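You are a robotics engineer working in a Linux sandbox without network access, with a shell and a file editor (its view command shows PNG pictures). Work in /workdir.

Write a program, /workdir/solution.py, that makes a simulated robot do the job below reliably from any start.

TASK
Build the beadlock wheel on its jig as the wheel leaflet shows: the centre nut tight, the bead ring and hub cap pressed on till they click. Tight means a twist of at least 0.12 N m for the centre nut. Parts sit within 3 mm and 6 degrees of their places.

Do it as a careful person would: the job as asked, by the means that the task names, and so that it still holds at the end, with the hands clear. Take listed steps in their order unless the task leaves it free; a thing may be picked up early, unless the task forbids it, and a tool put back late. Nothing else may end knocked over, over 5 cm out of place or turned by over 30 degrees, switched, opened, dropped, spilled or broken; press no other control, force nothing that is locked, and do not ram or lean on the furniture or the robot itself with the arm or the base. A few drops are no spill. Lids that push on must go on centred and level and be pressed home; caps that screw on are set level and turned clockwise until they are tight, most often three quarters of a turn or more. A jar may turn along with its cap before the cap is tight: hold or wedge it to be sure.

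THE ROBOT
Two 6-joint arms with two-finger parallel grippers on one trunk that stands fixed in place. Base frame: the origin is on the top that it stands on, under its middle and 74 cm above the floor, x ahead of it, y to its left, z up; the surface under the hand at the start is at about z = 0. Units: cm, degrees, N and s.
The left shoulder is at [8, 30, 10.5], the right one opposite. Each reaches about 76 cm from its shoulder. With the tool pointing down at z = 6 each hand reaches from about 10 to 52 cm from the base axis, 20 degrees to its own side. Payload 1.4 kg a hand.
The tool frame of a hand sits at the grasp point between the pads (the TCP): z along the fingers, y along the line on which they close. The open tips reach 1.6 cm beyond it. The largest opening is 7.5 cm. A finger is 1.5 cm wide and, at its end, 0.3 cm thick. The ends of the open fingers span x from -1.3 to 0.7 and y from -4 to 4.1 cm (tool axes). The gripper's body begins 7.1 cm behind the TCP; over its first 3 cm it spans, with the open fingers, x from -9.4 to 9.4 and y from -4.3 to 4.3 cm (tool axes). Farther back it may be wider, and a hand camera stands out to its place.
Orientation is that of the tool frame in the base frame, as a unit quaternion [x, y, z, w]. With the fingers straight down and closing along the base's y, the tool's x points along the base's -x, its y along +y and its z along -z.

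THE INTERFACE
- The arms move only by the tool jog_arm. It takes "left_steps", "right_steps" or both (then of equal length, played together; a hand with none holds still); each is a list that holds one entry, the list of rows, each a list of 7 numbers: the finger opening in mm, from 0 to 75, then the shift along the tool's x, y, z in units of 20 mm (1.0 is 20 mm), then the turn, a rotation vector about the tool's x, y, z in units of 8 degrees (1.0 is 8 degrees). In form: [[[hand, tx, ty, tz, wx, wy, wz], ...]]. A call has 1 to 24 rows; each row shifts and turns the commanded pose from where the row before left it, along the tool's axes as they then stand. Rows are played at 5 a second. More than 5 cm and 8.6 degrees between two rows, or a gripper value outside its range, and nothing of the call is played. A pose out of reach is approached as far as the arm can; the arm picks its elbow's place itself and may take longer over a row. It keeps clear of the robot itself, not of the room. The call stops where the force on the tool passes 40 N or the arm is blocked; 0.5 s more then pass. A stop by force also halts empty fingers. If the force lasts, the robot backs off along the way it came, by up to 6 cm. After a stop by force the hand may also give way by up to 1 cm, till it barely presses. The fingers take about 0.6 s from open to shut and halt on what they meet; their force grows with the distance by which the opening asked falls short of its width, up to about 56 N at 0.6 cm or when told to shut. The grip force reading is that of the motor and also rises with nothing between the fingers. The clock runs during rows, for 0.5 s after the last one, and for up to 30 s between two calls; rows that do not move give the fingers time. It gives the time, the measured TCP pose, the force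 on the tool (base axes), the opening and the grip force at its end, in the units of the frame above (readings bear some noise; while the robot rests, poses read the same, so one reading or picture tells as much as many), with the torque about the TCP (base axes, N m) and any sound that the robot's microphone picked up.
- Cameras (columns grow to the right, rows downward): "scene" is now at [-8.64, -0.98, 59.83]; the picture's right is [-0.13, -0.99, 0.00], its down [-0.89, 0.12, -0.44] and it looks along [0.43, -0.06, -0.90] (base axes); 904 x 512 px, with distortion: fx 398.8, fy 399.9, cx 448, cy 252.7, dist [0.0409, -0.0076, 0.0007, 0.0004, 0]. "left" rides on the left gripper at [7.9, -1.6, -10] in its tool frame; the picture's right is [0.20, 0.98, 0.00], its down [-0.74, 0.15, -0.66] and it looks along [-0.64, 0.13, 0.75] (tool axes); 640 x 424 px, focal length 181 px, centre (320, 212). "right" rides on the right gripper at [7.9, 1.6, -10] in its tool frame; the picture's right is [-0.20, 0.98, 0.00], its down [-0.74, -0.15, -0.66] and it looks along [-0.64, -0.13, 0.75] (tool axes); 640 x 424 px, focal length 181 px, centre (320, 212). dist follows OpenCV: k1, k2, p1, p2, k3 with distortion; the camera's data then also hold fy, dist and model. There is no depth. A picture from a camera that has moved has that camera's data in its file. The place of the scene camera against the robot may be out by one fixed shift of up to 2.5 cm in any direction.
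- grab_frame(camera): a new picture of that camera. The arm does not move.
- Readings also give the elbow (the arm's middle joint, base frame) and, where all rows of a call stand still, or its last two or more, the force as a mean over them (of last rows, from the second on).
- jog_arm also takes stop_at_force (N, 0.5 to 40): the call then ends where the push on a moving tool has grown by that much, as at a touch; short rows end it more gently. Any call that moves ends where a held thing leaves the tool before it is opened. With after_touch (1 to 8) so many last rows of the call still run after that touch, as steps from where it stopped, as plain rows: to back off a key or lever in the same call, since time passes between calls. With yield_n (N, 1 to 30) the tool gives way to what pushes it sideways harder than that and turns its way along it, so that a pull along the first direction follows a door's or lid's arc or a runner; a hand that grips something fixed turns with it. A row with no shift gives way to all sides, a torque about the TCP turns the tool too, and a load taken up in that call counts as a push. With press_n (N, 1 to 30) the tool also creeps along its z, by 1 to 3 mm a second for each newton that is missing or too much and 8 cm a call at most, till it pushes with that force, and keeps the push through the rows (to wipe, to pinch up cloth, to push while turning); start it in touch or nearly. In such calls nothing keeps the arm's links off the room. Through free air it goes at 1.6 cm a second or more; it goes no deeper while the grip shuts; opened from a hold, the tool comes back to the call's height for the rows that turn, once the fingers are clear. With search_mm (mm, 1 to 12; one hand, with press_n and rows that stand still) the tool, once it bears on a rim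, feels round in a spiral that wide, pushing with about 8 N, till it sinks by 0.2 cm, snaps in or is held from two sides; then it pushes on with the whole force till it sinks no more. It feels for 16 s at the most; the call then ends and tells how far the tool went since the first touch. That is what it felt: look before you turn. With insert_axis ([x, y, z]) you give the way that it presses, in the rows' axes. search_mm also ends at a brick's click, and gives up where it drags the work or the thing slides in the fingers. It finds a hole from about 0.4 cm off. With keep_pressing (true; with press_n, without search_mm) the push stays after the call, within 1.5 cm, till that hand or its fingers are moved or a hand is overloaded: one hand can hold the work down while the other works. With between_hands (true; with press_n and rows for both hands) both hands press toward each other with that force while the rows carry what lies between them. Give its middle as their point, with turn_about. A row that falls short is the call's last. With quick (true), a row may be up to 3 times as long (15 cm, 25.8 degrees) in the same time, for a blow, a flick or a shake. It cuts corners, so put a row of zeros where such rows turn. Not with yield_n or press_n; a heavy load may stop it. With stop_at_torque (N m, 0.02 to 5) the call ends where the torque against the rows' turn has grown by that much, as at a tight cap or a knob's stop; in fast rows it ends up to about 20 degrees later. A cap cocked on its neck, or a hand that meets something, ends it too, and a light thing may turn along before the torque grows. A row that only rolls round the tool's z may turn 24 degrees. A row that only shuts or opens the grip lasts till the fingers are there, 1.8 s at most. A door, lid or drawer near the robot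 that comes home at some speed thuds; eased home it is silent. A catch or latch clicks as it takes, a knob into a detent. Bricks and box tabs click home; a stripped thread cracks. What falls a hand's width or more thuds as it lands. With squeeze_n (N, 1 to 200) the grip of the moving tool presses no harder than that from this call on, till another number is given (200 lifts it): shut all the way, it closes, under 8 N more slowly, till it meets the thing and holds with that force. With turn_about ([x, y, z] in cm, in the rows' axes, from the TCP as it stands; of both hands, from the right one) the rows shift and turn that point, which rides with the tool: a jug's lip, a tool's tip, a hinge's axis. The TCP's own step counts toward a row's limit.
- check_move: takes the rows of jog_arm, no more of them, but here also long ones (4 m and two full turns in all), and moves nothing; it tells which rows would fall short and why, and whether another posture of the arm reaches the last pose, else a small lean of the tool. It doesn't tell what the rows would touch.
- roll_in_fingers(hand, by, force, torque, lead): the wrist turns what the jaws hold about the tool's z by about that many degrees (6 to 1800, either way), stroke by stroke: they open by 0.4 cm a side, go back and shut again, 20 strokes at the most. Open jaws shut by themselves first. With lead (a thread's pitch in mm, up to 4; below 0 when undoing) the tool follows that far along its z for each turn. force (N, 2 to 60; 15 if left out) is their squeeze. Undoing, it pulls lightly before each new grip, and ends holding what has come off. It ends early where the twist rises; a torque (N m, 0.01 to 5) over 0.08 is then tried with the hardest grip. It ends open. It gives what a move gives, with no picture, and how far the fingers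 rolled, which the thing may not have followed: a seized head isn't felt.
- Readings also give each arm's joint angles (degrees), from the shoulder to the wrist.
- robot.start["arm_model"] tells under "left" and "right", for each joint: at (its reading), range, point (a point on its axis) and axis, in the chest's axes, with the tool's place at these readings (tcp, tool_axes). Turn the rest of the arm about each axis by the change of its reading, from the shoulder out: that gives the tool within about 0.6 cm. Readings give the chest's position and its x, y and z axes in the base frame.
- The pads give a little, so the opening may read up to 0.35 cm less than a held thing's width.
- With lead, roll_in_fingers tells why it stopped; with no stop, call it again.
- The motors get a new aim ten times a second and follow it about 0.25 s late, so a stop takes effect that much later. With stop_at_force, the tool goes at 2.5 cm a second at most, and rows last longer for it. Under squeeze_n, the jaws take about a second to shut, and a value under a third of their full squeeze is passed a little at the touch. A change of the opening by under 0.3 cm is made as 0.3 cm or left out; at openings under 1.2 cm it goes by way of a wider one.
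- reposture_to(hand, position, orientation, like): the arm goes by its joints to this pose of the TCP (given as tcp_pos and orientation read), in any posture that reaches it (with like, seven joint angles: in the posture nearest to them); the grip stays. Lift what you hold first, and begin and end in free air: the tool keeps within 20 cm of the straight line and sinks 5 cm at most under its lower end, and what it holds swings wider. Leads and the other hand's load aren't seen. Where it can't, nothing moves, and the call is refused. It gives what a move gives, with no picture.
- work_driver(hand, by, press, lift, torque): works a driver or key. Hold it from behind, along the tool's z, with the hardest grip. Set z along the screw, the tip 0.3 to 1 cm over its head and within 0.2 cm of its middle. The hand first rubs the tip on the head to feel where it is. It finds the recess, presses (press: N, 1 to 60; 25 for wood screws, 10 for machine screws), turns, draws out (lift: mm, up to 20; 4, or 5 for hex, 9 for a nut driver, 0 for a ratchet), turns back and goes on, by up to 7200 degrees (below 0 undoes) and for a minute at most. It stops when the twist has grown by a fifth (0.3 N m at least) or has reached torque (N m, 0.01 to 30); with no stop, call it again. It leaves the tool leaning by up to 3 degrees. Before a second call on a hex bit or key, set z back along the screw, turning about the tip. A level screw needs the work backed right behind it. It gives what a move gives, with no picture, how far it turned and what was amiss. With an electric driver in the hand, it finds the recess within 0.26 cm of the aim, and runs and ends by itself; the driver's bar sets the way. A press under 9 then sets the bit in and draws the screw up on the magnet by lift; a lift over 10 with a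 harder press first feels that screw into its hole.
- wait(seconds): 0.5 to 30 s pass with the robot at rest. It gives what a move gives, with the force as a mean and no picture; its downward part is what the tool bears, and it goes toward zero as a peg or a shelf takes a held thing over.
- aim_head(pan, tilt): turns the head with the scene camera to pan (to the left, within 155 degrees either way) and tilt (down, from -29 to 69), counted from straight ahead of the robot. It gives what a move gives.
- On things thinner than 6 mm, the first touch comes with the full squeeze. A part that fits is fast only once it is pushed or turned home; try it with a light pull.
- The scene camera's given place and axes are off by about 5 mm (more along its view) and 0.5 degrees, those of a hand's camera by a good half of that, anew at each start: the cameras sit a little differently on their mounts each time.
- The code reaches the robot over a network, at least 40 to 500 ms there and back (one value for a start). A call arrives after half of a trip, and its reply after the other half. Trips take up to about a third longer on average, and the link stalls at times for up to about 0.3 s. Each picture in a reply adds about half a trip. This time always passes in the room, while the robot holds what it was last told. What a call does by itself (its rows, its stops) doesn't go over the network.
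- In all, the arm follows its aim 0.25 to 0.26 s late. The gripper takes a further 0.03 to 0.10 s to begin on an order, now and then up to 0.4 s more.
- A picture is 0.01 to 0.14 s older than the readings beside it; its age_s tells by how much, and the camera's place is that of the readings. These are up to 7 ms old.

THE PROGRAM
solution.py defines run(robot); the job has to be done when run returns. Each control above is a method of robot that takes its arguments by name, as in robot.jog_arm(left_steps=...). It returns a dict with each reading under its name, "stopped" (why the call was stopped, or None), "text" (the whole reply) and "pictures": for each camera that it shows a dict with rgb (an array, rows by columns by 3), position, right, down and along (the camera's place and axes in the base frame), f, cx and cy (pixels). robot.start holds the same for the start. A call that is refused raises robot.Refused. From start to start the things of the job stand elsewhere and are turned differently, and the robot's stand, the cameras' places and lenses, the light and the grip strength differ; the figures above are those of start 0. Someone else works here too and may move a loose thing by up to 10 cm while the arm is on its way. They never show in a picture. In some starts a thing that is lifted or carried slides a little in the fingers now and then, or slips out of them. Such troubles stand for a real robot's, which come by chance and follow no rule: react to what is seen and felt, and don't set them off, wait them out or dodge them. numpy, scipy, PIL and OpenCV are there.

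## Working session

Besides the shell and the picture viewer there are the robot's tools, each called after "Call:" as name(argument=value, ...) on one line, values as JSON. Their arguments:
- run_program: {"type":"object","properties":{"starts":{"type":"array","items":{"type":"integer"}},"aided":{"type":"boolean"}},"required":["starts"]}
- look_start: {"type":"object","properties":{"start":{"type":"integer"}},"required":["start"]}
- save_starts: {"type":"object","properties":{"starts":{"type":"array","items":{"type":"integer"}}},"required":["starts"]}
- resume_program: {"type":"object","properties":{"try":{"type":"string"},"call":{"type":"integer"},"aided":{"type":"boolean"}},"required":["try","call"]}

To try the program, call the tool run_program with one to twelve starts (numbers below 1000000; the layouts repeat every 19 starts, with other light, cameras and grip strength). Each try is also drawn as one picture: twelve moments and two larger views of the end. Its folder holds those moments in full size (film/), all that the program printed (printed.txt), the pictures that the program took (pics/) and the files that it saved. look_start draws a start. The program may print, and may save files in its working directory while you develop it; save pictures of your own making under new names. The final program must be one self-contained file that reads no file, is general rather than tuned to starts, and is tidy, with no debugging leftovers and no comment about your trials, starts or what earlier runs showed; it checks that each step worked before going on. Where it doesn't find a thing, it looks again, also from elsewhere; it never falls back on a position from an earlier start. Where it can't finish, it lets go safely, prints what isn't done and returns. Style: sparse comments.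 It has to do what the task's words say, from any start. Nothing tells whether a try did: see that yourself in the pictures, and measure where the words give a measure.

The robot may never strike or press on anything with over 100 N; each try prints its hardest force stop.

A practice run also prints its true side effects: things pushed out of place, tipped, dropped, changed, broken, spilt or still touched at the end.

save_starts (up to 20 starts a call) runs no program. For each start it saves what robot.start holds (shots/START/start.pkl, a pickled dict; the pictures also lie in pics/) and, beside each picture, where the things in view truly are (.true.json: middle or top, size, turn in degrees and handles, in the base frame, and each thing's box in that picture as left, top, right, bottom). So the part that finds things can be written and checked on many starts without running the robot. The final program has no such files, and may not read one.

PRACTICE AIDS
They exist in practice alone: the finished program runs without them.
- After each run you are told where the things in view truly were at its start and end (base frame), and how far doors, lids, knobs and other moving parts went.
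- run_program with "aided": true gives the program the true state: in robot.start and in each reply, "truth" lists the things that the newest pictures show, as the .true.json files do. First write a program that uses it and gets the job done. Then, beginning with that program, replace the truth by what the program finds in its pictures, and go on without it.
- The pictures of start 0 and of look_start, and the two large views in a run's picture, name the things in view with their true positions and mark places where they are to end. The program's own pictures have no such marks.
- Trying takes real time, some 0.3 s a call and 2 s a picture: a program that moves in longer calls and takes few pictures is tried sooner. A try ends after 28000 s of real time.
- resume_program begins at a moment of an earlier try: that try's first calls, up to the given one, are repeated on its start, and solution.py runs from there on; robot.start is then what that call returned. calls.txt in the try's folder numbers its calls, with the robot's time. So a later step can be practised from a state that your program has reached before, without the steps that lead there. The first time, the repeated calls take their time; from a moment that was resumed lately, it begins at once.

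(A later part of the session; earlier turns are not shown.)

```bash
cd /workdir; cat src/e_*.py src/f_*.py src/g_*.py
```

```text
# ---------------------------------------------------------------- moving about

HEAD_POST = Shape((0, 0, 0, 5, 0, 4.8), (0, 0, 0, 4.2, 0, 9), (-1, 0, 0, 3.5, 0, 60))
SHOULDER = Shape((0, 0, 0, 5.5, 0, 14))
CLUTTER = 8.0   # how high things may stand where nobody has looked
BERTH = 5.5     # a hand that comes closer to the robot itself may be held back


class Room:
    """Knows what stands where, and takes the arms round it. One arm works while the other rests."""

    def __init__(self, arms):
        self.arms, self.things, self.surveyed = arms, [], None
        trunk = np.vstack([HEAD_POST.tubes] + [SHOULDER.shifted(arm.base).tubes for arm in arms])
        self.body = {arm: Shape(*trunk, *self.limbs(other, other.solve(self.rest(other)), 4.5).tubes)
                     for arm, other in zip(arms, arms[::-1])}

    @property
    def clicks(self):
        """How many parts have been heard to snap home, and not to pop off again."""
        return max(sum(arm.sounds.count("snap") - arm.sounds.count("pop") for arm in self.arms), 0)

    def ground(self, points):
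        """How high unknown things may stand. Beyond the far end of the surveyed patch leans the leaflet."""
        if self.surveyed is None:
            return np.full(len(points), CLUTTER)
        low, high = self.surveyed
        aside = np.maximum(low[1] - points[:, 1], points[:, 1] - high[1])
        return np.maximum(np.clip(2 * aside, 0, CLUTTER), 1.4 * (points[:, 0] - high[0]))

    @staticmethod
    def rest(arm):
        return frame(arm.base + (18, 0, 20), tool_turn(0, 15))

    @staticmethod
    def limbs(arm, joints, radius):
        """The room that the arm takes up."""
        tool, points, _ = arm.kinematics.chain(joints)
        spine = [*points[1:4], *apply(tool, [(-4.4, 0, -12), (5, 0, -10), (0, 0, -4)])]
        beads = np.vstack([np.linspace(a, b, 5) for a, b in zip(spine, spine[1:])])
        return Shape(*[(x, y, 0, radius, z - radius, z + radius) for x, y, z in beads])

    @staticmethod
    def skin(arm):
        """Points all over the hand and its load, in the tool's frame."""
        points = hand_skin(round(max(arm.gap, arm.opening), 1))
        return points if arm.load is None else np.vstack([points, apply(arm.grip, arm.load.shape.skin)])

    def elbow_room(self, points, skip):
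        """How far the points keep from the things on the table."""
        ground = self.ground(points)
        gaps = [np.where(ground > 0, points[:, 2] - ground, np.inf).min()]
        for thing in self.things:
            if thing not in skip and norm(points - thing.place).min() < thing.shape.radius + thing.shape.height + 8:
                gaps.append(thing.distance(points))
        return min(gaps)

    def clearance(self, arm, pose):
        """How far the hand and its load would keep from the table and the things on it."""
        points = apply(pose, self.skin(arm))
        return min(points[:, 2].min(), self.elbow_room(points, [arm.load]))

    def leeway(self, arm, pose):
        """How far the hand, its load and the forearm would keep from the rest of the robot."""
        forearm = np.linspace(arm.base + 25 * UP, apply(pose, (-4.4, 0, -20)), 16)
        return min(self.body[arm].distance(apply(pose, self.skin(arm))), HEAD_POST.distance(forearm) - 4)

    def sidestep(self, arm, pose):
        """The pose moved out to give the rest of the robot a wide berth."""
        for _ in range(3):
            if (lack := BERTH - self.leeway(arm, pose)) < 0.2:
                break
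            pose = max((nudged(pose, lack * way) for way in compass(16)),
                       key=lambda moved: self.leeway(arm, moved) - max(3 - arm.margin(moved), 0))
        return pose

    def allows(self, arm, pose):
        aside = self.sidestep(arm, pose)
        return aside is pose or arm.may_go([aside, nudged(pose, 0.4 * unit(difference(pose, aside)[0]))])

    @staticmethod
    def raised(arm, pose, z):
        """The pose at another height, tipped outward as far as the arm needs, with its load over the same spot."""
        across = unit(np.cross(pose[:3, 3] - arm.base, UP))
        needed = np.clip(arm.margin(pose) - 0.01, 1.2, 2.5)
        lever = pose[:3, :3] @ (FINGERTIP * UP if arm.load is None else arm.grip[:3, 3])
        for pitch in range(0, 70, 2):
            swing = (rotation(pitch * across) @ lever - lever) * (1, 1, 0)
            tipped = nudged(pose, (z - pose[2, 3]) * UP - swing, pitch * across)
            if arm.margin(tipped) > needed:
                return tipped
        raise Failure(f"the {arm.side} arm has no way there")

    def clear_height(self, arm, pose, margin=1.5):
        z = pose[2, 3]
        while (lack := margin - self.clearance(arm, self.raised(arm, pose, z))) > 0:
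            z += max(lack, 0.4)
            if z > 45:
                raise Failure(f"the {arm.side} arm's way is blocked")
        return z

    def column(self, arm, pose, top):
        """Poses straight above the given one, from the bottom up."""
        heights = [z for z in pose[2, 3] + np.cumsum(np.minimum(0.5 + 0.3 * np.arange(40), 2)) if z < top - 0.2]
        return [self.raised(arm, pose, z) for z in heights]

    def rise(self, arm):
        top = self.clear_height(arm, arm.pose)
        arm.follow(eased(arm.pose, self.column(arm, arm.pose, top) + [self.raised(arm, arm.pose, top)]))

    def slide(self, arm, goal):
        """Straight down to a pose under the tool."""
        arm.follow(eased(arm.pose, self.column(arm, goal, arm.pose[2, 3])[::-1] + [goal]))

    def travel(self, arm, goal):
        """Straight up, across just high enough to clear everything, and straight down."""
        def sweep(a, b):
            ends = arm.solve(a), arm.solve(b)
            count = np.ceil(max(norm(difference(b, a)[0]) / 2, np.abs(ends[1] - ends[0]).max() / 6))
            return [arm.pose_at(joints) for joints in np.linspace(*ends, int(count) + 1)[1:]]

        start = arm.pose
        out, back = self.sidestep(arm, start), self.sidestep(arm, goal)
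        poses = [start, *sweep(start, out), *(self.sidestep(arm, pose) for pose in sweep(out, back)), *sweep(back, goal)]
        heights = [self.clear_height(arm, pose) for pose in poses]
        heights = np.array([max(heights[max(k - 1, 0):k + 2]) for k in range(len(poses))])
        heights = np.minimum(np.maximum.accumulate(heights), np.maximum.accumulate(heights[::-1])[::-1])
        way = self.column(arm, start, heights[0]) + [self.raised(arm, pose, z) for pose, z in zip(poses, heights)]
        arm.follow(eased(start, eased(start, way) + self.column(arm, goal, heights[-1])[::-1] + [goal]))

    def parked(self, arm):
        return norm(difference(arm.pose, self.rest(arm))[0]) < 4

    def park(self, arm):
        if not self.parked(arm):
            self.travel(arm, self.rest(arm))

    def make_way(self, arm):
        for other in self.arms:
            if other is not arm:
                self.park(other)


# ---------------------------------------------------------------- finding the jig, and calibrating on it

def find_disc(view):
    """Where the jig's green disc stands, or None."""
    red, green, blue = np.moveaxis(view.image, 2, 0)
    mask = (green > 1.15 * red) & (green > 1.3 * blue) & (green > 25)
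    _, _, stats, centres = cv2.connectedComponentsWithStats(mask.astype(np.uint8))
    for area, centre in sorted(zip(stats[1:, cv2.CC_STAT_AREA], centres[1:].tolist()), reverse=True)[:3]:
        place = view.on_level(centre, 1.7)
        if area > 60 and 7 < area * view.pixel_size(place) ** 2 < 45:
            return place * (1, 1, 0)
    return None


def find_screws(view, jig, reach=1.0):
    """The pixels of the jig's screws that show, by their numbers."""
    half = int(reach / 0.05)
    ticks = np.arange(-half - 11, half + 12) * 0.05
    patch = lattice(ticks, ticks, [0]).reshape(len(ticks), len(ticks), 3)
    template = cv2.GaussianBlur((norm(patch) > 0.37).astype(np.float32)[half:-half, half:-half], (0, 0), 1)
    found = {}
    for number, screw in enumerate(apply(jig, SCREWS)):
        match = cv2.matchTemplate(view.sample(view.project(screw + patch)).mean(2), template, cv2.TM_CCOEFF_NORMED)
        i, j = np.unravel_index(match.argmax(), match.shape)
        if match[i, j] > 0.8 and 0 < min(i, j) and max(i, j) < 2 * half:
            peak = [(a - c) / (2 * (a - 2 * b + c)) for a, b, c in (match[i - 1:i + 2, j], match[i, j - 1:j + 2])]
            spot = screw + 0.05 * np.array([i - half + peak[0], j - half + peak[1], 0])
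            if view.shows(spot + compass(8) * 0.45).all():
                found[number] = view.project(spot)
    return found


def find_jig(view):
    place = find_disc(view)
    if place is None:
        return None
    poses = [view.search(JIG, frame(place, yaw * UP), grid(0.8, 0.1)) for yaw in range(-90, 90, 3)]
    pose, score = max(poses, key=lambda found: found[1])
    return pose if score > 0.2 else None


def calibrate_mount(arm, pictures):
    """Sets the camera's place on the hand by the outline of the open fingers."""
    backdrop = np.sort([picture["rgb"] for picture in pictures], axis=0)[len(pictures) // 2:].mean(0)
    view = View(dict(pictures[0], rgb=backdrop), arm.mount, [(Hulls(lattice((-9, 3), (-9, 9), (-9, -4))), frame())])
    pieces = finger_pieces(arm.gap)
    tries = [view.search(Hulls(*pieces[:2]), frame(depth * unit(view.eye)), grid(1.2, 0.06))
             for depth in np.arange(-0.75, 0.8, 0.3)]
    pose, _ = max(tries, key=lambda found: found[1])
    pose, score = fit([view], Hulls(*pieces), pose, [0.3, 0.3, 0.3, 0.1, 0.1, 0.1], frame())
    note('mount', arm.side, *difference(pose, frame()), score)  #dbg
    tile(view, [(Hulls(*pieces), pose)], 'mount')  #dbg
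    if score > 0.3:
        arm.mount = inverse(pose) @ arm.mount


def viewpoints(room, arm, target, count):
    """Poses that show the target from postures that differ as much as they can."""
    poses = []
    for turn, pitch, distance, slant in itertools.product((-80, -40, 0, 40, 80), (0, 20, 40), (19, 26), (10, 25, 38)):
        turned = tool_turn(heading(target - arm.base) + turn, pitch)
        sight = turned @ rotation(slant * LEFT) @ arm.mount[:3, 2]
        pose = frame(target - distance * sight - turned @ arm.mount[:3, 3], turned)
        clear = min(room.clearance(arm, pose), apply(pose, hand_skin(7.5))[:, 2].min() - CLUTTER) > 1.5
        if clear and arm.margin(pose) > 5 and room.leeway(arm, pose) > BERTH:
            poses.append(pose)
    if len(poses) < count:
        return []
    postures = np.array([arm.solve(pose) for pose in poses]) * (2, 1, 1, 1, 1.5, 0.5)
    chosen = [int(np.argmax([pose[2, 3] for pose in poses]))]
    while len(chosen) < count:
        chosen.append(int(norm(postures[:, None] - postures[chosen]).min(1).argmax()))
    return [poses[k] for k in chosen[:1] + sorted(chosen[1:], key=lambda k: postures[k, 5])]


class Calibration:
    """Fits the arms' errors and the jig's pose to the pixels of its screws."""

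    def __init__(self, arms, jig):
        self.arms, self.jig, self.guess = arms, jig, jig.pose
        self.prior = np.concatenate([np.zeros(6)] + [Arm.USUAL_ERRORS] * len(arms))
        self.spread = np.concatenate([[1.5, 1.5, 0.2, 1, 1, 3]] + [Arm.ERROR_SPREAD] * len(arms))
        self.values = self.prior.copy()
        self.sightings = []

    def jig_pose(self, values):
        return nudged(self.guess, values[:3], values[3:6])

    def add(self, arm, snapshot):
        view = arm.view(*snapshot)
        place = find_disc(view)
        screws = {} if place is None else find_screws(view, frame(place, self.jig.pose[:3, :3]))
        if len(screws) >= 2:
            self.sightings.append((arm, snapshot[1], view, screws))
            self.fit()
        return len(screws) >= 2

    def linearise(self, arm, joints, view, screws):
        def pixels(values):
            view.pose = arm.kinematics.pose(arm.bent(joints, values[6:])) @ arm.camera_on_tool(values[6:])
            return view.project(apply(self.jig_pose(values), SCREWS[list(screws)])).ravel()

        size = len(arm.errors)
        columns = np.r_[:6, 6 + size * self.arms.index(arm) + np.arange(size)]
        values = self.values[columns]
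        expected = pixels(values)
        slopes = np.array([pixels(values + step) - expected for step in np.eye(len(values)) * 1e-3]).T / 1e-3
        noise = 0.12 ** 2 * np.eye(len(expected)) + 0.06 ** 2 * slopes[:, 6:12] @ slopes[:, 6:12].T
        whiten = np.linalg.inv(np.linalg.cholesky(noise))
        return columns, whiten @ slopes, whiten @ (np.ravel(list(screws.values())) - expected)

    def fit(self):
        for tolerance in (1e3, 10, 3):
            stiffness, pull = np.diag(self.spread ** -2.0), (self.prior - self.values) / self.spread ** 2
            rms = []  #dbg
            for sighting in self.sightings:
                columns, slopes, misses = self.linearise(*sighting)
                weight = 1 / (1 + (misses ** 2).mean() / tolerance ** 2)
                rms.append(np.sqrt((misses ** 2).mean()))  #dbg
                stiffness[np.ix_(columns, columns)] += weight * slopes.T @ slopes
                pull[columns] += weight * slopes.T @ misses
            self.values += np.linalg.solve(stiffness, pull)
        self.rms, self.stiffness = np.array(rms), stiffness  #dbg
        seen = self.jig_pose(self.values)
        self.jig.pose = frame(seen[:3, 3] * (1, 1, 0), heading(seen[:, 0]) * UP)
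        for arm, errors in zip(self.arms, self.values[6:].reshape(len(self.arms), -1)):
            arm.errors, arm.stance = errors.copy(), self.jig.pose @ inverse(seen)


# ---------------------------------------------------------------- keeping track of the bench

class Wheel(Thing):
    """What has been built so far. Its frame is the jig's, turned along with the rear half."""

    def __init__(self):
        super().__init__(JIG, frame())
        self.fitted = []
        self.landmarks = JIG

    def count(self, kind):
        return sum(other is kind for other, _ in self.fitted)

    def seats(self, kind):
        """The poses, in the wheel's frame, in which the part would be in its place."""
        if kind is not WEIGHT:
            return [frame(kind.seat * UP, turn * UP) for turn in np.arange(0, 360, kind.period or 15)]
        taken = [place for other, place in self.fitted if other is WEIGHT]
        return [frame(place) for place in POCKETS + kind.seat * UP if all(norm(place - other) > 1 for other in taken)]

    def seat_at(self, kind, pose):
        """The free seat that a part in this pose fills, or None."""
        if tilt_of(pose) < (12 if kind.small else 5):
            for seat in self.seats(kind):
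                if norm(Part(kind, self.pose @ seat).middle - Part(kind, pose).middle) < 0.33:
                    return seat
        return None

    def add(self, kind, seat):
        self.fitted.append((kind, seat[:3, 3]))
        self.reshape()

    def take_off(self):
        """No longer counts the last part as fitted, and returns it."""
        kind, place = self.fitted.pop()
        self.reshape()
        return Part(kind, self.pose @ frame(place))

    def reshape(self):
        tubes = [(kind, tube) for kind, place in self.fitted for tube in kind.shape.shifted(place).tubes]
        covered = (FRONT.seat + 0.5) * self.count(FRONT)
        self.shape = Shape(*JIG.tubes, *(tube for _, tube in tubes))
        self.landmarks = Shape(*[tube for kind, tube in tubes if kind is not TYRE and tube[5] > covered] or JIG.tubes)

    def locate(self, view):
        """The wheel's pose as it appears in this picture."""
        if self.count(TYRE):
            view = view.behind([Thing(TYRE.shape.shifted(TYRE.seat * UP), self.pose)])
        pockets_show = self.count(REAR) and not self.count(INNER)
        pose, score = fit([view], self.landmarks, self.pose, [0.08, 0.08, 0.03, 0, 0, 3 * pockets_show])
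        tile(view, [(self.landmarks, pose)] + view.blockers[1:2], f'wheel {score:.2f}')  #dbg
        note('  wheel', (pose[:3, 3] - self.place) * 10, heading(pose[:, 0]), score)  #dbg
        self.pose = frame(self.place, pose[:3, :3])
        self.score = score  #dbg
        return pose


class Bench:
    """Finds the jig and the loose parts, and keeps their poses up to date."""

    def __init__(self, robot, room):
        self.robot, self.room = robot, room
        self.workers = []
        self.jig, self.wheel = Thing(JIG_PLATE, frame()), Wheel()
        self.scene_shift = frame()

    @property
    def loose(self):
        return [thing for thing in self.room.things if isinstance(thing, Part)]

    def scene(self):
        picture = self.robot.grab_frame(camera="scene")["pictures"]["scene"]
        view = View(picture, self.scene_shift @ View.reported_pose(picture))
        keep(None, view)  #dbg
        return view

    def set_up(self):
        self.room.make_way(None)
        for pan in (None, 0, -40, 40):
            if pan is not None:
                self.robot.aim_head(pan=pan, tilt=58)
            scene = self.scene()
            if (guess := find_jig(scene)) is not None:
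                break
        else:
            raise Failure("the jig was not found")
        self.jig.pose = guess
        views = self.calibrate()
        self.scene_shift = frame(self.jig.place - guess[:3, 3])
        scene.pose = self.scene_shift @ scene.pose
        self.wheel.pose = self.jig.pose
        self.room.things += [self.jig, self.wheel]
        self.survey(views + [scene], KINDS)

    def calibrate(self):
        calibration, shots, self.workers = Calibration(self.room.arms, self.jig), {}, []
        for arm in self.room.arms:
            shots[arm] = []
            for pose in viewpoints(self.room, arm, self.jig.place + UP, 10):
                self.room.travel(arm, pose)
                shots[arm].append(arm.snapshot())
                keep(arm, arm.view(*shots[arm][-1])); DBG['views'][-1]['joints'] = shots[arm][-1][1]  #dbg
            if shots[arm]:
                calibrate_mount(arm, [picture for picture, *_ in shots[arm]])
                if sum(calibration.add(arm, shot) for shot in shots[arm]) >= 5:
                    self.workers.append(arm)
                note('cal', arm.side, arm.errors[:6], calibration.values[:6], calibration.rms.max(), len(calibration.rms), self.jig.place)  #dbg
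                self.room.park(arm)
        if not self.workers:
            raise Failure("neither hand's camera could make out the jig")
        for e, v in zip([e for e in DBG['views'] if 'joints' in e], [arm.view(*shot) for arm in shots for shot in shots[arm]]): e.update(pose=v.pose, tool=v.blockers[0][1])  #dbg
        return [arm.view(*shot) for arm in shots for shot in shots[arm]]

    def missing(self, kind):
        return kind.count - self.wheel.count(kind) - sum(part.kind is kind for part in self.loose)

    def others(self, part):
        return [thing for thing in self.loose + [self.wheel] if thing is not part]

    def is_free(self, pose, kind, but=None):
        return all(norm(thing.place[:2] - pose[:2, 3]) > thing.shape.radius + kind.shape.radius - 0.5
                   for thing in self.loose if thing is not but) and norm(pose[:2, 3] - self.jig.place[:2]) > 4

    def survey(self, views, kinds):
        found = [(support, pose, kind) for kind in kinds for pose, support in tally(views, kind, self.jig.place)]
        for support, pose, kind in sorted(found, key=lambda entry: -entry[0]):
            if support > 0.15: note('found' if self.is_free(pose, kind) and self.missing(kind) else '  spurned', kind.name, pose[:2, 3], support)  #dbg
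            if support > 0.15 and self.missing(kind) and self.is_free(pose, kind):
                self.room.things.append(Part(kind, pose))
        corners = [thing.place + sign * (thing.shape.radius + 3) for thing in self.loose for sign in (-1, 1)]
        corners += [self.jig.place - 14, self.jig.place + 14, *(self.room.surveyed or [])]
        self.room.surveyed = np.min(corners, axis=0), np.max(corners, axis=0)

    def track(self, view, part):
        """Tells whether the picture shows the part, where it was or where someone has moved it to."""
        view, kind = view.behind(self.others(part)), part.kind
        pose, score = pinpoint(view, kind, part.pose, 0.8)
        first = score  #dbg
        for other, likely in sightings(view, kind, self.jig.place) if score < 0.25 else []:
            if likely > max(0.25, score + 0.1) and norm(other[:3, 3] - part.place) < 14 and self.is_free(other, kind, part):
                pose, score = pinpoint(view, kind, other, 0.3)
        if first < 0.2 or norm(difference(pose, part.pose)[0]) > 0.8 or norm(view.eye - part.place) < 21: note('  track', kind.name, *difference(pose, part.pose), first, score, round(norm(view.eye - part.place)))  #dbg
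        if first < 0.2 or norm(view.eye - part.place) < 21: tile(view, [(part.shape, pose)], f'track {score:.2f}')  #dbg
        if score > 0.14:
            part.pose = pose
        return score > 0.14

    def review(self, view, but=None):
        for part in self.loose:
            in_sight = view.behind(self.others(part)).shows(apply(part.pose, part.shape.skin)).mean() > 0.8
            if part is not but and in_sight and view.pixel_size(part.place) < 0.2:
                self.track(view, part)

    def look_around(self, spot):
        """Pictures of a spot from several sides."""
        views = []
        for arm in sorted(self.workers, key=lambda arm: abs(norm(spot - arm.base) - 32)):
            if not views:
                for pose in viewpoints(self.room, arm, spot, 4):
                    self.room.make_way(arm)
                    self.room.travel(arm, pose)
                    views.append(arm.look())
        return views

    def could_rest(self, part):
        """Whether the part would rest on the table or on something, without cutting into it."""
        if any(norm(part.middle - other.middle) < 1.1 for other in self.loose):
            return False
        waist = apply(part.pose, part.shape.skin * (1, 1, 0) + part.shape.height / 2 * UP * part.kind.small)
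        gap = min(thing.distance(np.vstack([part.skin, waist])) for thing in self.loose + [self.wheel, self.jig])
        return gap > -0.45 and min(gap, part.skin[:, 2].min()) < 0.9

    def search(self, kind, last):
        """Looks for a part near its last known pose, then all round the jig."""
        jig, reach = self.jig.place, Part(kind, last).skin[:, 2].max()
        haze = Thing(Shape((0, 0, 0, 12, 0, reach)), frame(last[:3, 3] * (1, 1, 0)))
        for spot in [haze.place, *jig + compass(4, -90) * (14, 20, 0), haze.place]:
            self.room.things.append(haze)
            try:
                views = self.look_around(spot)
            finally:
                self.room.things.remove(haze)
            for view in views[:2]:
                self.review(view)
            views = [view.behind(self.loose + [self.wheel]) for view in views]
            guesses = [frame(place) for view in views for level in np.arange(0, 9.5, 0.8)
                       for place in likely_places(view, kind, jig, level)]
            guesses += [self.wheel.pose @ seat for seat in self.wheel.seats(kind)[:kind.count]]
            found = locate(views, kind, [pose for pose in guesses if self.could_rest(Part(kind, pose))])
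            for pose, score in sorted(found, key=lambda entry: -entry[1]):
                mistaken = kind is CAP and np.mean([is_thumb_nut(view, pose) for view in views]) > 0.4
                note('  located', kind.name, Part(kind, pose).middle, tilt_of(pose), score, mistaken, self.could_rest(Part(kind, pose)))  #dbg
                if score > 0.17 and not mistaken and self.could_rest(Part(kind, pose)):
                    for view in views: tile(view, [(kind.shape, pose)], 'located')  #dbg
                    return pose
                if score < 0.17: break  #dbg
        raise Missing(f"the {kind.name} was not found")

    def find(self, kind):
        """A loose part of this kind, searched for if it has been lost or not seen yet."""
        parts = sorted((part for part in self.loose if part.kind is kind), key=lambda part: not part.lost)
        part = parts[0] if parts else Part(kind, self.jig.pose)
        if part.lost or not parts:
            self.room.things = [thing for thing in self.room.things if thing is not part]
            try:
                part.lost = True
                part.pose, part.lost = self.search(kind, part.pose), False
            finally:
                self.room.things.insert(0, part)
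        return part

    def book(self, part):
        """Counts the part as fitted if it is in its place, and tells whether it is."""
        seat = self.wheel.seat_at(part.kind, part.pose)
        if seat is not None:
            self.room.things.remove(part)
            self.wheel.add(part.kind, seat)
        return seat is not None

    def free_spot(self, part, arm):
        """A place near the jig with room for the part and the hand."""
        spots = self.jig.place + grid(20, 2)
        spots = spots[spots[:, 0] < self.jig.place[0] + 12]
        gaps = [norm((spots - thing.place)[:, :2]) - thing.shape.radius - part.shape.radius
                for thing in self.room.things + [Thing(HEAD_POST, frame())] if thing is not part]
        return spots[np.argmin(((norm(spots - arm.base) - 28) / 4) ** 2 + np.maximum(9 - np.min(gaps, axis=0), 0) ** 2)]
```

```bash
cd /workdir; cat src/h_*.py src/i_*.py src/j_*.py
```

```text
# ---------------------------------------------------------------- picking and placing

PAD = np.array([0, 0, FINGERTIP - 0.45])
GRIP_ROOM = 1.3
PITCHES = 0, 8, -8, 16, -16, 24, -24, 32, -32, 39, -39, 45, -45
DETOUR_COST = 12


class Handling:
    """Brings one part to the wheel, or first to a spot and pose from which that can be done."""

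    def __init__(self, bench, part):
        self.bench, self.room, self.wheel = bench, bench.room, bench.wheel
        self.part, self.kind, self.clicks = part, part.kind, bench.room.clicks
        self.opening = round(min(self.kind.width + GRIP_ROOM, 7.5), 1)
        self.look_rise = 1.5 + min(self.kind.shape.height - self.kind.tips, 2)

    def grasps(self, arm, pitch):
        part, (along, aside) = self.part, self.kind.offset
        tips = max(apply(frame(turn=-pitch * LEFT), lattice((-0.55, 0.6), [0], [FINGERTIP]) - PAD)[:, 2])
        yaws = heading(part.place - arm.base) + np.arange(-105, 106, 15)
        if tilt_of(part.pose) < 55:
            lean = rotation(tilt_of(part.pose) * unit(np.cross(UP, part.pose[:3, 2])))
            pad = apply(part.pose, (self.kind.tips + tips) * UP)
            return [frame(pad, lean @ tool_turn(yaw, pitch)) @ frame((along, side, 0) - PAD)
                    for yaw in yaws for side in {aside, -aside}]
        if tilt_of(part.pose) < 135:
            yaws = heading(part.pose[:, 2]) + np.array([0, 180])
        pad = np.append(part.middle[:2], max(part.middle[2], part.skin[:, 2].min() + 0.15 + tips))
        turns = [tool_turn(yaw, pitch) for yaw in yaws if self.kind.small]
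        return [frame(pad - 0.45 * turn[:, 2] * (1, 1, 0), turn) @ frame(-PAD) for turn in turns]

    def cost(self, arm, pose, rise, skip=()):
        """How awkward a pose is, if the tool must also come straight down to it from the given rise."""
        joints = arm.solve(pose)
        margin = arm.kinematics.margin(joints)
        if margin < 3 or (margin := min(margin, arm.margin(nudged(pose, rise * UP)))) < 3:
            return np.inf
        leeway, points = self.room.leeway(arm, pose), apply(pose, hand_skin(self.opening))
        if min(leeway, apply(pose, HAND_BODY)[:, 2].min()) < 0.6 or points[:, 2].min() < 0:
            return np.inf
        room = min(self.room.elbow_room(points, [self.part, *skip]), leeway)
        posture = ((joints[5] / 110) ** 2 + (joints[0] / 100) ** 2 + 0.2 * max(-20 - joints[1], 0)
                   + (max(60 - joints[2], 0) / 20) ** 2 + 0.06 * max(8 - margin, 0) ** 2)
        return posture + 4 * max(1.6 - room, 0) ** 2 + 0.25 * max(BERTH - leeway, 0) ** 2

    def best_seat(self, arm, grip):
        """The cost of the seat that suits this grip best, and that seat."""
        seats = self.wheel.seats(self.kind)
        if self.kind is WEIGHT:
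            # The stud has to pass between the fingers.
            facing = heading(inverse(grip)[:, 1]) - 90
            seats = [nudged(seat, turn=(heading(seat[:, 3]) + turn - facing) * UP) for seat in seats for turn in (0, 180)]
        costs = [self.cost(arm, self.wheel.pose @ seat @ inverse(grip), self.kind.entry + 1.5, [self.wheel])
                 for seat in seats]
        return min(costs), seats[np.argmin(costs)]

    def best_rest(self, arm, grip):
        """The cost of setting the part down on a free spot, upright or else on its side, and the tool's pose there."""
        spot, best = self.bench.free_spot(self.part, arm), (np.inf, None)
        for pitch, turn in itertools.product(PITCHES, range(-90, 91, 30)):
            pose = frame(turn=tool_turn(heading(spot - arm.base) + turn, pitch))
            held = Thing(self.kind.shape, self.kind.righted(pose @ grip))
            tilt = tilt_of(held.pose)
            if (lean := min(tilt, abs(tilt - 90))) < 21:
                low = min(held.skin[:, 2].min(), apply(pose, hand_skin(self.opening))[:, 2].min() - 0.1)
                pose = nudged(pose, spot - np.append(held.middle[:2], low))
                cost = self.cost(arm, pose, 2) + (lean / 6) ** 2 + 20 * (tilt > 45)
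                best = min(best, (cost, pose), key=lambda option: option[0])
        return best

    def plan(self):
        """The arm and grasp that serve best, and whether they can take the part straight to its seat."""
        part, least, best = self.part, np.inf, None
        for pitch, arm in itertools.product(PITCHES, self.bench.workers):
            floor = (pitch / 16) ** 2
            if floor > least:
                break
            poses = self.grasps(arm, pitch)
            costs = [floor + self.cost(arm, pose, self.look_rise) + 0.5 * (norm(difference(pose, arm.pose)[1]) > 5)
                     + sum(1.5 * (norm(difference(pose, tried)[1]) < 25) for tried in part.tried) for pose in poses]
            for k in np.argsort(costs)[:6]:
                if costs[k] < least:
                    grip = inverse(poses[k]) @ part.pose
                    direct = self.best_seat(arm, grip)[0] if tilt_of(part.pose) < 4 else np.inf
                    detour = DETOUR_COST + self.best_rest(arm, grip)[0] if direct > DETOUR_COST else np.inf
                    if costs[k] + min(direct, detour) < least and self.room.allows(arm, poses[k]):
                        least, best = costs[k] + min(direct, detour), (arm, poses[k], direct < detour)
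        if best is None:
            raise Failure(f"no hand can take hold of the {self.kind.name}")
        note('plan', part.kind.name, best[0].side, best[2], least, 'pitch', 180 - tilt_of(best[1]), best[0].solve(best[1]).round())  #dbg
        return best

    def approach(self):
        """Brings a hand over the part, till a picture from there bears out the plan."""
        part = self.part
        arm, grasp, _ = self.plan()
        for _ in range(4):
            self.room.make_way(arm)
            arm.opening, expected = 7.5, part.place
            self.room.travel(arm, nudged(grasp, self.look_rise * UP))
            view = arm.look()
            self.bench.review(view, but=part)
            if not self.bench.track(view, part):
                break
            looker, (arm, grasp, direct) = arm, self.plan()
            if arm is looker and norm(part.place - expected) < 1.5:
                return arm, grasp, direct
        raise part.lose("is not where it was")

    def pick(self, arm, grasp):
        self.part.tried.append(grasp)
        arm.opening = self.opening
        above = nudged(grasp, self.look_rise * UP)
        if norm(difference(above, arm.pose)[1]) > 5:
            self.room.travel(arm, above)
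        else:
            arm.move(above, 0.5)
        self.room.slide(arm, grasp)
        arm.settle(grasp, 0.1, 0.2)
        if arm.pose[2, 3] > grasp[2, 3] + 0.5:
            raise self.part.lose("is in the fingers' way")
        arm.set_fingers(0, squeeze_n=25)
        note('gripped', arm.gap, arm.reply[arm.side + '_grip_force'], difference(arm.pose, grasp)[0] * 10)  #dbg
        if abs(arm.gap - self.kind.width) > 0.45:
            raise self.part.lose("is not between the fingers")
        arm.load, arm.grip = self.part, inverse(arm.pose) @ self.part.pose
        arm.grip[1, 3] = np.sign(arm.grip[1, 3]) * self.kind.offset[1]
        self.measure_grip(arm, arm.look(), lifted=False)

    def check_hold(self, arm):
        if arm.gap < self.kind.width - 0.6:
            raise Failure(f"the {self.kind.name} slipped out of the fingers")

    def measure_grip(self, arm, view, lifted=True):
        """Fits the held part in the picture: it may have slid along the pads or pivoted between them."""
        self.check_hold(arm)
        view, kind, tool = view.behind([self.wheel]), self.kind, arm.pose
        expected = tool @ arm.grip
        axes = np.array([unit(np.cross(tool[:3, 1], UP)), tool[:3, 1], UP])
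        lever = expected[:3, 3] - apply(tool, PAD)
        spread = [np.r_[size * axis, 0, 0, 0] for size, axis in zip((0.12, 0.03, 0.1 if lifted else 0.02), axes)]
        spread += [size * np.r_[np.radians(np.cross(axis, lever)), axis]
                   for size, axis in zip((0.5, 2 if lifted else 1, 2 * (kind in (REAR, TYRE))), axes)]
        slides = lattice(np.arange(-0.7, 0.75, 0.07), [0], np.arange(-1.12, 0.45, 0.07) if lifted else [0]) @ axes
        pose, score = refit(view, kind, expected, slides, np.transpose(spread))
        note('  grip', *(np.array(difference(inverse(tool) @ pose, arm.grip)) * [[10], [1]]).round(1), score, arm.gap)  #dbg
        tile(view, [(kind.shape, pose)], f'grip {score:.2f}')  #dbg
        DBG['views'][-1].update(held=KINDS.index(kind), lifted=lifted, got=pose, score=score, wheel=(self.wheel.shape.tubes, self.wheel.pose))  #dbg
        if score > 0.1:
            # One picture does not tell well which way a part went, so a fresh grip is better.
            if lifted and norm(difference(pose, expected)[0]) > 0.3 and len(self.part.tried) < 3:
                raise Failure(f"the {kind.name} slid in the fingers")
            arm.grip = inverse(tool) @ pose
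        return Thing(kind.shape, tool @ arm.grip)

    def line_up(self, arm, seat, offset):
        """Holds the part just over its seat, by sight. Returns the tool's pose for the part seated."""
        for _ in range(3):
            view = arm.look()
            held = self.measure_grip(arm, view)
            goal = self.wheel.locate(view.behind([held])) @ seat @ inverse(arm.grip) @ frame(offset * AHEAD)
            shift, turn = difference(goal, arm.pose)
            arm.settle(nudged(goal, (self.kind.entry + 0.5) * UP), sway=0.2)
            if norm(shift[:2]) < 0.3 and norm(turn) < 3:
                break
        return goal

    def work_in(self, arm, goal):
        """Lowers the part on the arm's own give, and circles where it catches. Tells whether it went in."""
        radius, near = 0, max(0.2, min(0.45, self.kind.entry / 2))
        for _ in range(16):
            height = arm.pose[2, 3] - goal[2, 3]
            push = nudged(goal, max(height - (0.6 if radius else 1.2), -0.4) * UP)
            circle = [nudged(push, radius * spoke) for spoke in compass(12)] + [push] if radius else []
            arm.follow(line(nudged(goal, height * UP), push, 0.25) + circle + [push], free=False)
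            left = arm.pose[2, 3] - goal[2, 3]
            note('  work', radius, height, '->', (difference(arm.pose, goal)[0] * 10).round(1), arm.force, arm.gap)  #dbg
            self.check_hold(arm)
            if self.room.clicks > self.clicks or (left < near and push[2, 3] < goal[2, 3] - 0.2):
                return True
            radius = radius + 0.17 if left > push[2, 3] - goal[2, 3] + 0.3 else 0
            if radius > 0.55:
                break
        return left < self.kind.entry - 0.8

    def seat(self, arm):
        """Carries the held part to the wheel and sets it in its place."""
        _, seat = self.best_seat(arm, arm.grip)

        def hover():
            return nudged(self.wheel.pose @ seat @ inverse(arm.grip), (self.kind.entry + 0.6) * UP)

        self.room.travel(arm, self.room.raised(arm, hover(), self.room.clear_height(arm, hover(), 0.6)))
        if arm.pose[2, 3] > hover()[2, 3] + 1:
            self.measure_grip(arm, arm.look())
        self.room.slide(arm, hover())
        for offset in (0, 0.22, -0.22):
            if self.work_in(arm, self.line_up(arm, seat, offset)):
                self.part.pose = self.wheel.pose @ seat
                return self.let_go(arm)
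            arm.move(nudged(arm.pose, (hover()[2, 3] - arm.pose[2, 3]) * UP), free=False)
        raise Failure(f"the {self.kind.name} would not go into its place")

    def let_go(self, arm):
        arm.set_fingers(arm.gap + (0.6 if self.kind is WEIGHT else 0.9))
        arm.load = None
        self.room.rise(arm)
        arm.set_fingers(7.5)

    def put_down(self, arm):
        _, goal = self.best_rest(arm, arm.grip)
        if goal is None:
            raise Failure(f"there is no room to put the {self.kind.name} down")
        self.room.travel(arm, nudged(goal, 1.2 * UP))
        arm.move(nudged(goal, -0.25 * UP), 0.3, free=False)
        self.part.pose = laid_flat(self.kind, goal @ arm.grip)
        note('put down', self.part.place, tilt_of(goal @ arm.grip), 180 - tilt_of(goal), difference(arm.pose, goal)[0] * 10, arm.force)  #dbg
        self.let_go(arm)

    def check_seated(self, arm):
        view, part = arm.look().behind([self.wheel]), self.part
        rises = lattice([0], [0], np.arange(0, self.kind.entry + 0.3, 0.07))
        pose, score = refit(view, self.kind, part.pose, rises, [0.1, 0.1, 0.05, 1, 1, 3 * (self.kind is REAR)])
        note('seated', self.kind.name, *(np.array(difference(pose, part.pose)) * [[10], [1]]).round(1), score, likeness(view, self.kind, pose))  #dbg
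        tile(view, [(self.kind.shape, pose)], 'seated')  #dbg
        in_place = score > 0.1 and self.wheel.seat_at(self.kind, pose) is not None
        if not in_place and self.room.clicks == self.clicks:
            raise part.lose("does not seem to be in its place")

    def carry(self):
        arm, grasp, direct = self.approach()
        self.pick(arm, grasp)
        if direct:
            self.seat(arm)
            self.check_seated(arm)
        else:
            self.put_down(arm)


# ---------------------------------------------------------------- pressing and tightening

NUT_TRAVEL, THREAD_PITCH = 0.7, 0.125
NUT_TURN = 360 * NUT_TRAVEL / THREAD_PITCH
NUT_TORQUE = 0.23
PEG_PLAY = 8


class Fastening:
    def __init__(self, bench):
        self.bench, self.room, self.wheel = bench, bench.room, bench.wheel
        self.arm = self.centre = None
        self.turned, self.tight, self.idle_torques = 0.0, False, [0.0]

    def over_stud(self, arm, height, turn=0):
        """The tool's pose with the fingertips at this height on the wheel's axis."""
        turned = tool_turn(heading(self.centre - arm.base) + turn)
        return frame(self.centre * (1, 1, 0) + height * UP, turned) @ frame((0.05, 0, -FINGERTIP))

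    def reach_over(self, height, opening, turn=0):
        """Brings the handier arm over the stud, and finds the wheel's axis from there."""
        def handiness(arm):
            return min(arm.margin(self.over_stud(arm, height + 1)), 6) + (not self.room.parked(arm))

        self.centre = self.wheel.place
        arm = self.arm = max(self.bench.workers, key=handiness)
        self.room.make_way(arm)
        arm.opening = 7.5
        pose = self.over_stud(arm, height, turn)
        self.room.travel(arm, self.room.raised(arm, pose, pose[2, 3] + 1))
        self.centre = self.wheel.locate(arm.look())[:3, 3]
        arm.set_fingers(opening)
        return arm

    def press_home(self, kind):
        """Presses on the bead ring or the hub cap with growing force, and tells whether it clicked."""
        top, clicks = kind.seat + kind.shape.height, self.room.clicks
        opening, hardest = (4.6, 34) if kind is BEAD else (0, 26)
        for turn in (0, 70, -70):
            arm = self.reach_over(top, opening, turn)
            pose = self.over_stud(arm, top, turn)
            arm.settle(nudged(pose, 0.4 * UP), 0.1, 0.2)
            arm.move(pose, 0.25, free=False)
            for force in range(6, hardest + 1, 4):
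                arm.press(pose, force)
                note('  press', force, (difference(arm.pose, pose)[0] * 10).round(1), arm.force)  #dbg
                if self.room.clicks > clicks or norm(difference(arm.pose, pose)[0][:2]) > 0.35:
                    break
            arm.press(pose, 0)
            self.room.rise(arm)
            if self.room.clicks > clicks:
                return True
        return False

    def on_nut(self, turn):
        """The fingers follow the nut only part of its way down, to keep clear of the bead ring."""
        return self.over_stud(self.arm, NUT.seat + 0.3 - 0.5 * np.clip(self.turned / NUT_TURN, 0, 1), turn)

    @property
    def angle(self):
        return wrap(heading(self.arm.pose[:, 1]) - heading(self.on_nut(0)[:, 1]))

    def swing(self, to, **options):
        turns = np.linspace(self.angle, to, int(abs(to - self.angle) / 6.2) + 2)[1:]
        self.arm.follow([self.on_nut(turn) for turn in turns], **options)

    def grip_nut(self, turn, squeeze, tolerance):
        self.swing(turn)
        self.arm.settle(self.on_nut(turn), tolerance, 0.15)
        self.arm.set_fingers(0, squeeze_n=squeeze)
        if abs(self.arm.gap - NUT.width) > 0.45:
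            raise Failure("the centre nut is not between the fingers")

    def spin(self, start, end):
        """One light stroke on the nut. Tells whether it turned freely."""
        self.grip_nut(start, 28, 0.12)
        try:
            self.swing(end, free=False, stop_at_torque=0.12 if end < start else 0.5)
            self.idle_torques.append(self.arm.torque[2])
            free = True
        except Stopped as stop:
            if "torque" not in str(stop):
                raise
            free = False
        self.turned += start - self.angle
        note('  stroke', self.turned, (difference(self.arm.pose, self.on_nut(self.angle))[0] * 10).round(1), self.arm.torque[2], self.arm.gap)  #dbg
        self.arm.set_fingers(NUT.width + 1)
        return free

    def twist(self, start):
        """One firm stroke in small steps. Tells whether the nut came tight."""
        self.grip_nut(start, 48, 0.08)
        torques = [0.0, 0.0]
        for turn in range(start - 3, -start, -3):
            self.arm.follow([self.on_nut(turn)], free=False)
            torques.append(self.arm.torque[2] - max(np.mean(self.idle_torques), 0))
            if np.mean(torques[-3:]) > NUT_TORQUE:
                break
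        note('  twist', np.array(torques), np.mean(self.idle_torques), self.arm.gap, self.arm.reply[self.arm.side + '_grip_force'])  #dbg
        self.turned += start - self.angle
        # The wheel has turned along on the jig's peg, so it is turned back to the middle of its play.
        self.swing(self.angle + PEG_PLAY, free=False)
        self.arm.set_fingers(NUT.width + 1)
        return max(np.mean(torques[-3:]), np.mean(torques[-10:]) / 0.8) > NUT_TORQUE

    def tighten(self):
        arm = self.reach_over(NUT.seat + 0.3, NUT.width + 1)
        span = [turn for turn in range(-115, 116, 5) if arm.margin(nudged(self.on_nut(turn), 0.8 * UP)) > 4]
        if len(span) < 10:
            raise Failure("no hand can turn the centre nut")
        for _ in range(18):
            free = self.turned < 1.2 * NUT_TURN and self.spin(span[-1], span[0])
            if not free and self.twist(min(span[-1], -span[0], 50)):
                break
        else:
            raise Failure("the centre nut would not come tight")
        if self.turned < 0.6 * NUT_TURN:
            for _ in range(int(self.turned / (span[-1] - span[0])) + 1):
                self.spin(span[0], span[-1])
            raise Failure("the centre nut jammed on its way down")
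        self.tight = True
        self.wheel.take_off()
        self.wheel.add(NUT, frame((NUT.seat - NUT_TRAVEL) * UP))
        self.room.rise(arm)


# ---------------------------------------------------------------- the job

class Job:
    TRIES = 9

    def __init__(self, robot):
        self.room = Room([Arm(robot, side) for side in ("left", "right")])
        self.bench = Bench(robot, self.room)
        self.fastening = Fastening(self.bench)

    def steps_left(self):
        """What is still to be done, in the leaflet's order: each step's name and the call that does it."""
        steps = [] if self.room.things else [("find the jig", self.bench.set_up)]
        for kind in KINDS:
            steps += [(f"fit the {kind.name}", functools.partial(self.fit, kind))] * (kind.count - self.bench.wheel.count(kind))
            if kind in (BEAD, CAP)[self.room.clicks:]:
                steps.append((f"press the {kind.name} home", functools.partial(self.press, kind)))
            if kind is NUT and not self.fastening.tight:
                steps.append(("tighten the centre nut", self.fastening.tighten))
        return steps

    def fit(self, kind):
        part = self.bench.find(kind)
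        if not self.bench.book(part):
            Handling(self.bench, part).carry()
            self.bench.book(part)

    def press(self, kind):
        if not self.fastening.press_home(kind):
            if self.bench.wheel.fitted[-1][0] is not kind:
                raise Failure(f"the {kind.name} did not click")
            part = self.bench.wheel.take_off()
            self.room.things.append(part)
            raise part.lose("did not click")

    def free_hands(self):
        """Puts down what is still held, and lifts the open hands clear."""
        for arm in self.room.arms:
            if (part := arm.load) is not None:
                arm.set_fingers(0)
                if abs(arm.gap - part.kind.width) < 0.6:
                    Handling(self.bench, part).put_down(arm)
                else:
                    arm.load, part.pose, part.lost = None, arm.pose @ arm.grip, True
            if arm.opening < 7.5:
                arm.set_fingers(arm.opening or arm.gap + 0.8)
                self.room.rise(arm)
                arm.set_fingers(7.5)

    def build(self):
        tries, troubled = collections.Counter(), False
        while steps := self.steps_left():
            name, step = steps[0]
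            if not troubled: checkpoint(self, name)  #dbg
            tries[len(steps)] += 1
            if tries[len(steps)] > self.TRIES:
                return
            try:
                if troubled:
                    self.free_hands()
                    checkpoint(self, 'again')  #dbg
                troubled = False
                step()
            except Failure as trouble:
                print(f"Trouble: {trouble}.")
                note('TROUBLE', trouble)  #dbg
                tries[len(steps)] += self.TRIES // 2 * isinstance(trouble, Missing)
                troubled = True

    def stand_back(self):
        for _ in range(3):
            try:
                self.free_hands()
                return self.room.make_way(None)
            except Failure as trouble:
                print(f"Trouble: {trouble}.")


def run(robot):
    job = Job(robot)
    if 'RESUME' in globals(): DBG['calls'] = RESUME_AT; job = restore(robot, RESUME)  #dbg
    try:
        job.build()
    finally:
        checkpoint(job, 'end')  #dbg
        job.stand_back()
        job.bench.scene()  #dbg
        left = dict(job.steps_left())
        print(f"Not done: {', '.join(left)}." if left else "The wheel is built.")
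```

```bash
cd /workdir; cat dev/debug.py dev/lib.py dev/n.sh dev/truth.py dev/tiles.py dev/ed.py dev/slides.py; ls runs | tail -40; ls dev exp; df -h /workdir | tail -1
```

```text
import pickle, time, traceback
np.set_printoptions(precision=2, suppress=True, linewidth=200)
DBG = dict(notes=[], tiles=[], views=[], trace=[], calls=0, states={})
def note(*a):
    DBG['notes'].append(f"[{DBG['calls']}] " + ' '.join(f'{x:.2f}' if isinstance(x, (float, np.floating)) else str(x) for x in a))
def overlay(view, items, size=500, box=None, pad=8, gamma=.6):
    pix = [view.edges(s, p, gap=2)[1] for s, p in items]
    if box is None:
        a = np.vstack(pix[:2] + [view.project(items[0][1][None, :3, 3])]); c = (a.min(0) + a.max(0)) / 2; h = max((a.max(0) - a.min(0)).max() / 2 + pad, 28)
    else: c, h = np.array(box[:2]), box[2]
    k = size / 2 / h; M = np.array([[k, 0, size / 2 - k * c[0]], [0, k, size / 2 - k * c[1]]])
    im = cv2.warpAffine(view.image, M, (size, size), flags=cv2.INTER_CUBIC); im = (255 * (np.clip(im, 0, 255) / 255) ** gamma).astype('u1')[..., ::-1].copy()
    for px, col in zip(pix, [(255, 255, 0), (255, 0, 255), (0, 255, 0), (0, 0, 255)] * 9):
        for u in px: cv2.circle(im, tuple(np.round((u - c) * k + size / 2).astype(int).tolist()), int(size > 330), col, -1)
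    return im
def label(im, t):
    cv2.putText(im, t, (3, 14), 0, 0.45, (0, 0, 0), 3); cv2.putText(im, t, (3, 14), 0, 0.45, (0, 255, 255), 1); return im
def sheet(ims, cols, out):
    ims = list(ims)
    while len(ims) % cols: ims.append(ims[0] * 0)
    cv2.imwrite(out, np.vstack([np.hstack(ims[i:i + cols]) for i in range(0, len(ims), cols)]))
def tile(view, items, text):
    DBG['tiles'].append((DBG['calls'], text, cv2.imencode('.png', label(overlay(view, items, 300), f"{DBG['calls']} {text}"))[1]))
def keep(arm, view):
    view.call = DBG['calls']
    DBG['views'].append(dict(call=DBG['calls'], pic=DBG['pic'], pose=view.pose, side=arm and arm.side, tool=arm and arm.pose, gap=arm and arm.gap, grip=arm and arm.grip, truth=DBG.get('truth')))
    return view
def trace(arm, rows, options):
    DBG['trace'].append((DBG['calls'], arm.side, rows, arm.aim, arm.joints, 0, arm.force, arm.torque, arm.pose, arm.gap))
def checkpoint(job, name):
    note('=====', name)
    import io
    class P(pickle.Pickler):
        def persistent_id(s, o):
            if isinstance(o, Spy): return 'robot'
            if isinstance(o, type) and o.__name__ in ('Job', 'Arm', 'Room', 'Thing', 'Shape', 'Kinematics', 'Bench', 'Handling', 'Fastening', 'Wheel', 'Part'): return o.__name__
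            if isinstance(o, Kind): return 'K' + str(KINDS.index(o))
    f = io.BytesIO(); P(f).dump(job); DBG['states'][DBG['calls']] = f.getvalue()
def restore(robot, blob):
    import io
    class U(pickle.Unpickler):
        def persistent_load(s, i): return robot if i == 'robot' else globals()[i] if i in globals() else KINDS[int(i[1:])]
    job = U(io.BytesIO(blob)).load()
    for t in job.room.things:
        if getattr(t, 'kind', None): t.shape = t.kind.shape
    return job
class Spy:
    def __init__(s, robot): s.robot, s.start, s.Refused = robot, robot.start, robot.Refused
    def __getattr__(s, name):
        def call(**k):
            DBG['calls'] += 1
            r = getattr(s.robot, name)(**k)
            if r.get('pictures'):
                p = dict(list(r['pictures'].values())[0]); p['rgb'] = cv2.imencode('.png', np.ascontiguousarray(p['rgb']))[1]; DBG['pic'] = p; DBG['truth'] = r.get('truth')
            extra = {a: b for a, b in r.items() if a not in s.start and a not in ('truth',) and 'mean' not in a and 'joints allow' not in a and a != 'taken'}
            if extra and name != 'check_move': note('EXTRA', name, extra)
            return r
        return call
_run = run
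def run(robot):
    t = time.process_time()
    try: _run(Spy(robot))
    except Exception: print(traceback.format_exc()[-900:]); note(traceback.format_exc())
    print('calls', DBG['calls'], 'pics', len(DBG['views']), 'cpu', round(time.process_time() - t))
    open('notes.txt', 'w').write('\n'.join(DBG['notes']) + '\n')
    pickle.dump(DBG, open('dbg.pkl', 'wb'))
import glob,pickle,sys
import numpy as np
def run(r): pass
for _f in sorted(glob.glob('/workdir/src/*.py'))+['/workdir/dev/debug.py']: exec(compile(open(_f).read(),_f,'exec'))
def load(r): return pickle.load(open(glob.glob(f'/workdir/runs/{r}')[0]+'/dbg.pkl','rb'))
def view_of(e):
    p=dict(e['pic']); p['rgb']=cv2.imdecode(p['rgb'],1)
    v=View(p,e['pose'],[(hand_solid(e['gap']),e['tool'])] if e['side'] else []); v.call=e['call']; return v
def things(e):
    T=e['truth'] or []
    return (T.get('things') or [t for v in T.values() for t in v]) if isinstance(T,dict) else T
def job_at(d,call=None):
    return restore(None,d['states'][max(c for c in d['states'] if call is None or c<=call)])
def offset(d):
    "vision frame minus truth"
    tr=next(t['centre'] for e in d['views'] for t in things(e) if t['name']=='scrap tray')
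    return job_at(d).bench.jig.place-(tr[0]-.95,tr[1]-34,0)
#!/bin/bash
# n.sh RUN lo hi [exclude-regex]
awk -v lo=$2 -v hi=$3 '{c=substr($1,2)+0} /^\[/ && c>=lo && c<=hi' /workdir/runs/$1/notes.txt | grep -vE "${4:-settle|EXTRA}" | cut -c1-${5:-150}
import sys,pickle,glob,numpy as np
d=pickle.load(open(glob.glob(f'/workdir/runs/{sys.argv[1]}')[0]+'/dbg.pkl','rb'))
lo,hi=(map(int,sys.argv[2:4]) if len(sys.argv)>3 else (0,9999)); last={}
for e in d['views']:
    T=e['truth'] or []
    if isinstance(T,dict): T=T.get('things') or [t for v in T.values() for t in v]
    out=[]
    for t in T:
        k=t['name']; c=(*t['centre'],t.get('yaw',0)/50)
        L=last.setdefault(k,[])
        if not any(np.abs(np.array(c)-o).max()<.06 for o in (L if 'weight' in k or 'thumb' in k else L[-1:])):
            if L and ('weight' not in k or len(L)>=4) and 'thumb' not in k: out.append(f"{k[:7]} {t['centre']} {t.get('yaw'):.0f} t{t.get('tilt')}"+(f" {t['size']}" if '-s' in sys.argv else ''))
            L.append(c)
    if out and lo<=e['call']<=hi: print(e['call'],' | '.join(out))
import sys,pickle,cv2,numpy as np,glob
d=pickle.load(open(glob.glob(f'/workdir/runs/{sys.argv[1]}')[0]+'/dbg.pkl','rb'))
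lo,hi=map(int,sys.argv[2:4]); key=sys.argv[4] if len(sys.argv)>4 else ''
ims=[cv2.imdecode(t[2],1) for t in d['tiles'] if lo<=t[0]<=hi and key in t[1]][:25]; c=min(5,len(ims))
while len(ims)%c: ims.append(ims[0]*0)
cv2.imwrite('/workdir/v/a.png',np.vstack([np.hstack(ims[i:i+c]) for i in range(0,len(ims),c)]))
def sub(f,a,b,n=1):
    f='/workdir/'+f; s=open(f).read(); assert a in s,(f,a); assert n!=1 or s.count(a)==1,('many',f,a); open(f,'w').write(s.replace(a,b))
from lib import *
NM={'tyre':'crawler tyre'}
def held_cases(pattern):
    for r in sorted(glob.glob(f'/workdir/runs/{pattern}/dbg.pkl')):
        r=r.split('/')[-2]; d=load(r); off=offset(d)
        for e in d['views']:
            if 'held' not in e: continue
            k=KINDS[e['held']]; ex=e['tool']@e['grip']; c=apply(ex,UP*k.shape.height/2)
            ts=[t for t in things(e) if t['name']==NM.get(k.name,k.name)]
            if not ts: continue
            t=min(ts,key=lambda t:norm(t['centre']+off-c))
            yield r,e,k,np.array(t['centre'])+off,t['size'][2]/2,t
if __name__=='__main__':
    S={}
    for r,e,k,c,mid,t in held_cases(sys.argv[1]):
        T=e['tool']; ex=T@e['grip']; L=lambda p:apply(inverse(T),p)*10
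        if not e['lifted']: c0=L(c); t0=t['tilt']
        seen=L(apply(e['got'],UP*mid))-L(apply(ex,UP*mid)); true=L(c)-L(apply(ex,UP*mid))
        S.setdefault((k.name,e['lifted']),[]).append([*true,*seen,e['score']*100])
        if e['lifted'] and (norm(L(c)-c0)>2.2 or norm(difference(e['got'],ex)[0])>.3 and e['score']>.1): print(r,e['call'],k.name[:6],'slid',(L(c)-c0).round(1),'true',true.round(1),'seen',seen.round(1),'tilt',t0,t['tilt'],round(tilt_of(ex)),round(tilt_of(e['got'])),round(e['score'],2))
    for k,v in sorted(S.items()): print(k[0][:6],k[1]*1,len(v),np.median(v,0).round(1),(1.48*np.median(np.abs(v-np.median(v,0)),0)).round(1))
012_start2
013_start0
013_start2
014_start0
014_start2
015_start0
015_start2
016_start0
017_start0
018_start0
019_start0
020_start0
021_start0
022_start0
023_start0
024_start0
024_start1
024_start2
024_start4
025_start0
025_start2
025_start4
026_start0
026_start2
026_start3
026_start4
026_start7
026_start8
027_start10
028_start10
029_start10
029_start11
029_start12
029_start13
029_start16
029_start18
029_start4
029_start5
029_start6
029_start9
dev:
ba.py
base0.py
crops.py
debug.py
ed.py
explore_common.py
fing.py
fitmodel.py
geo1.py
geo2.py
kin.py
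lib.py
mock.py
mont.py
n.sh
near.py
recal.py
slides.py
t.py
t2.py
tiles.py
truth.py
vv.py
where.py

exp:
e1.py
e2.py
e3.py
e4.py
e5.py
e6.py
e7.py
near.py
tyre.py
/dev/vda        252G  3.6G   78G   5% /
```

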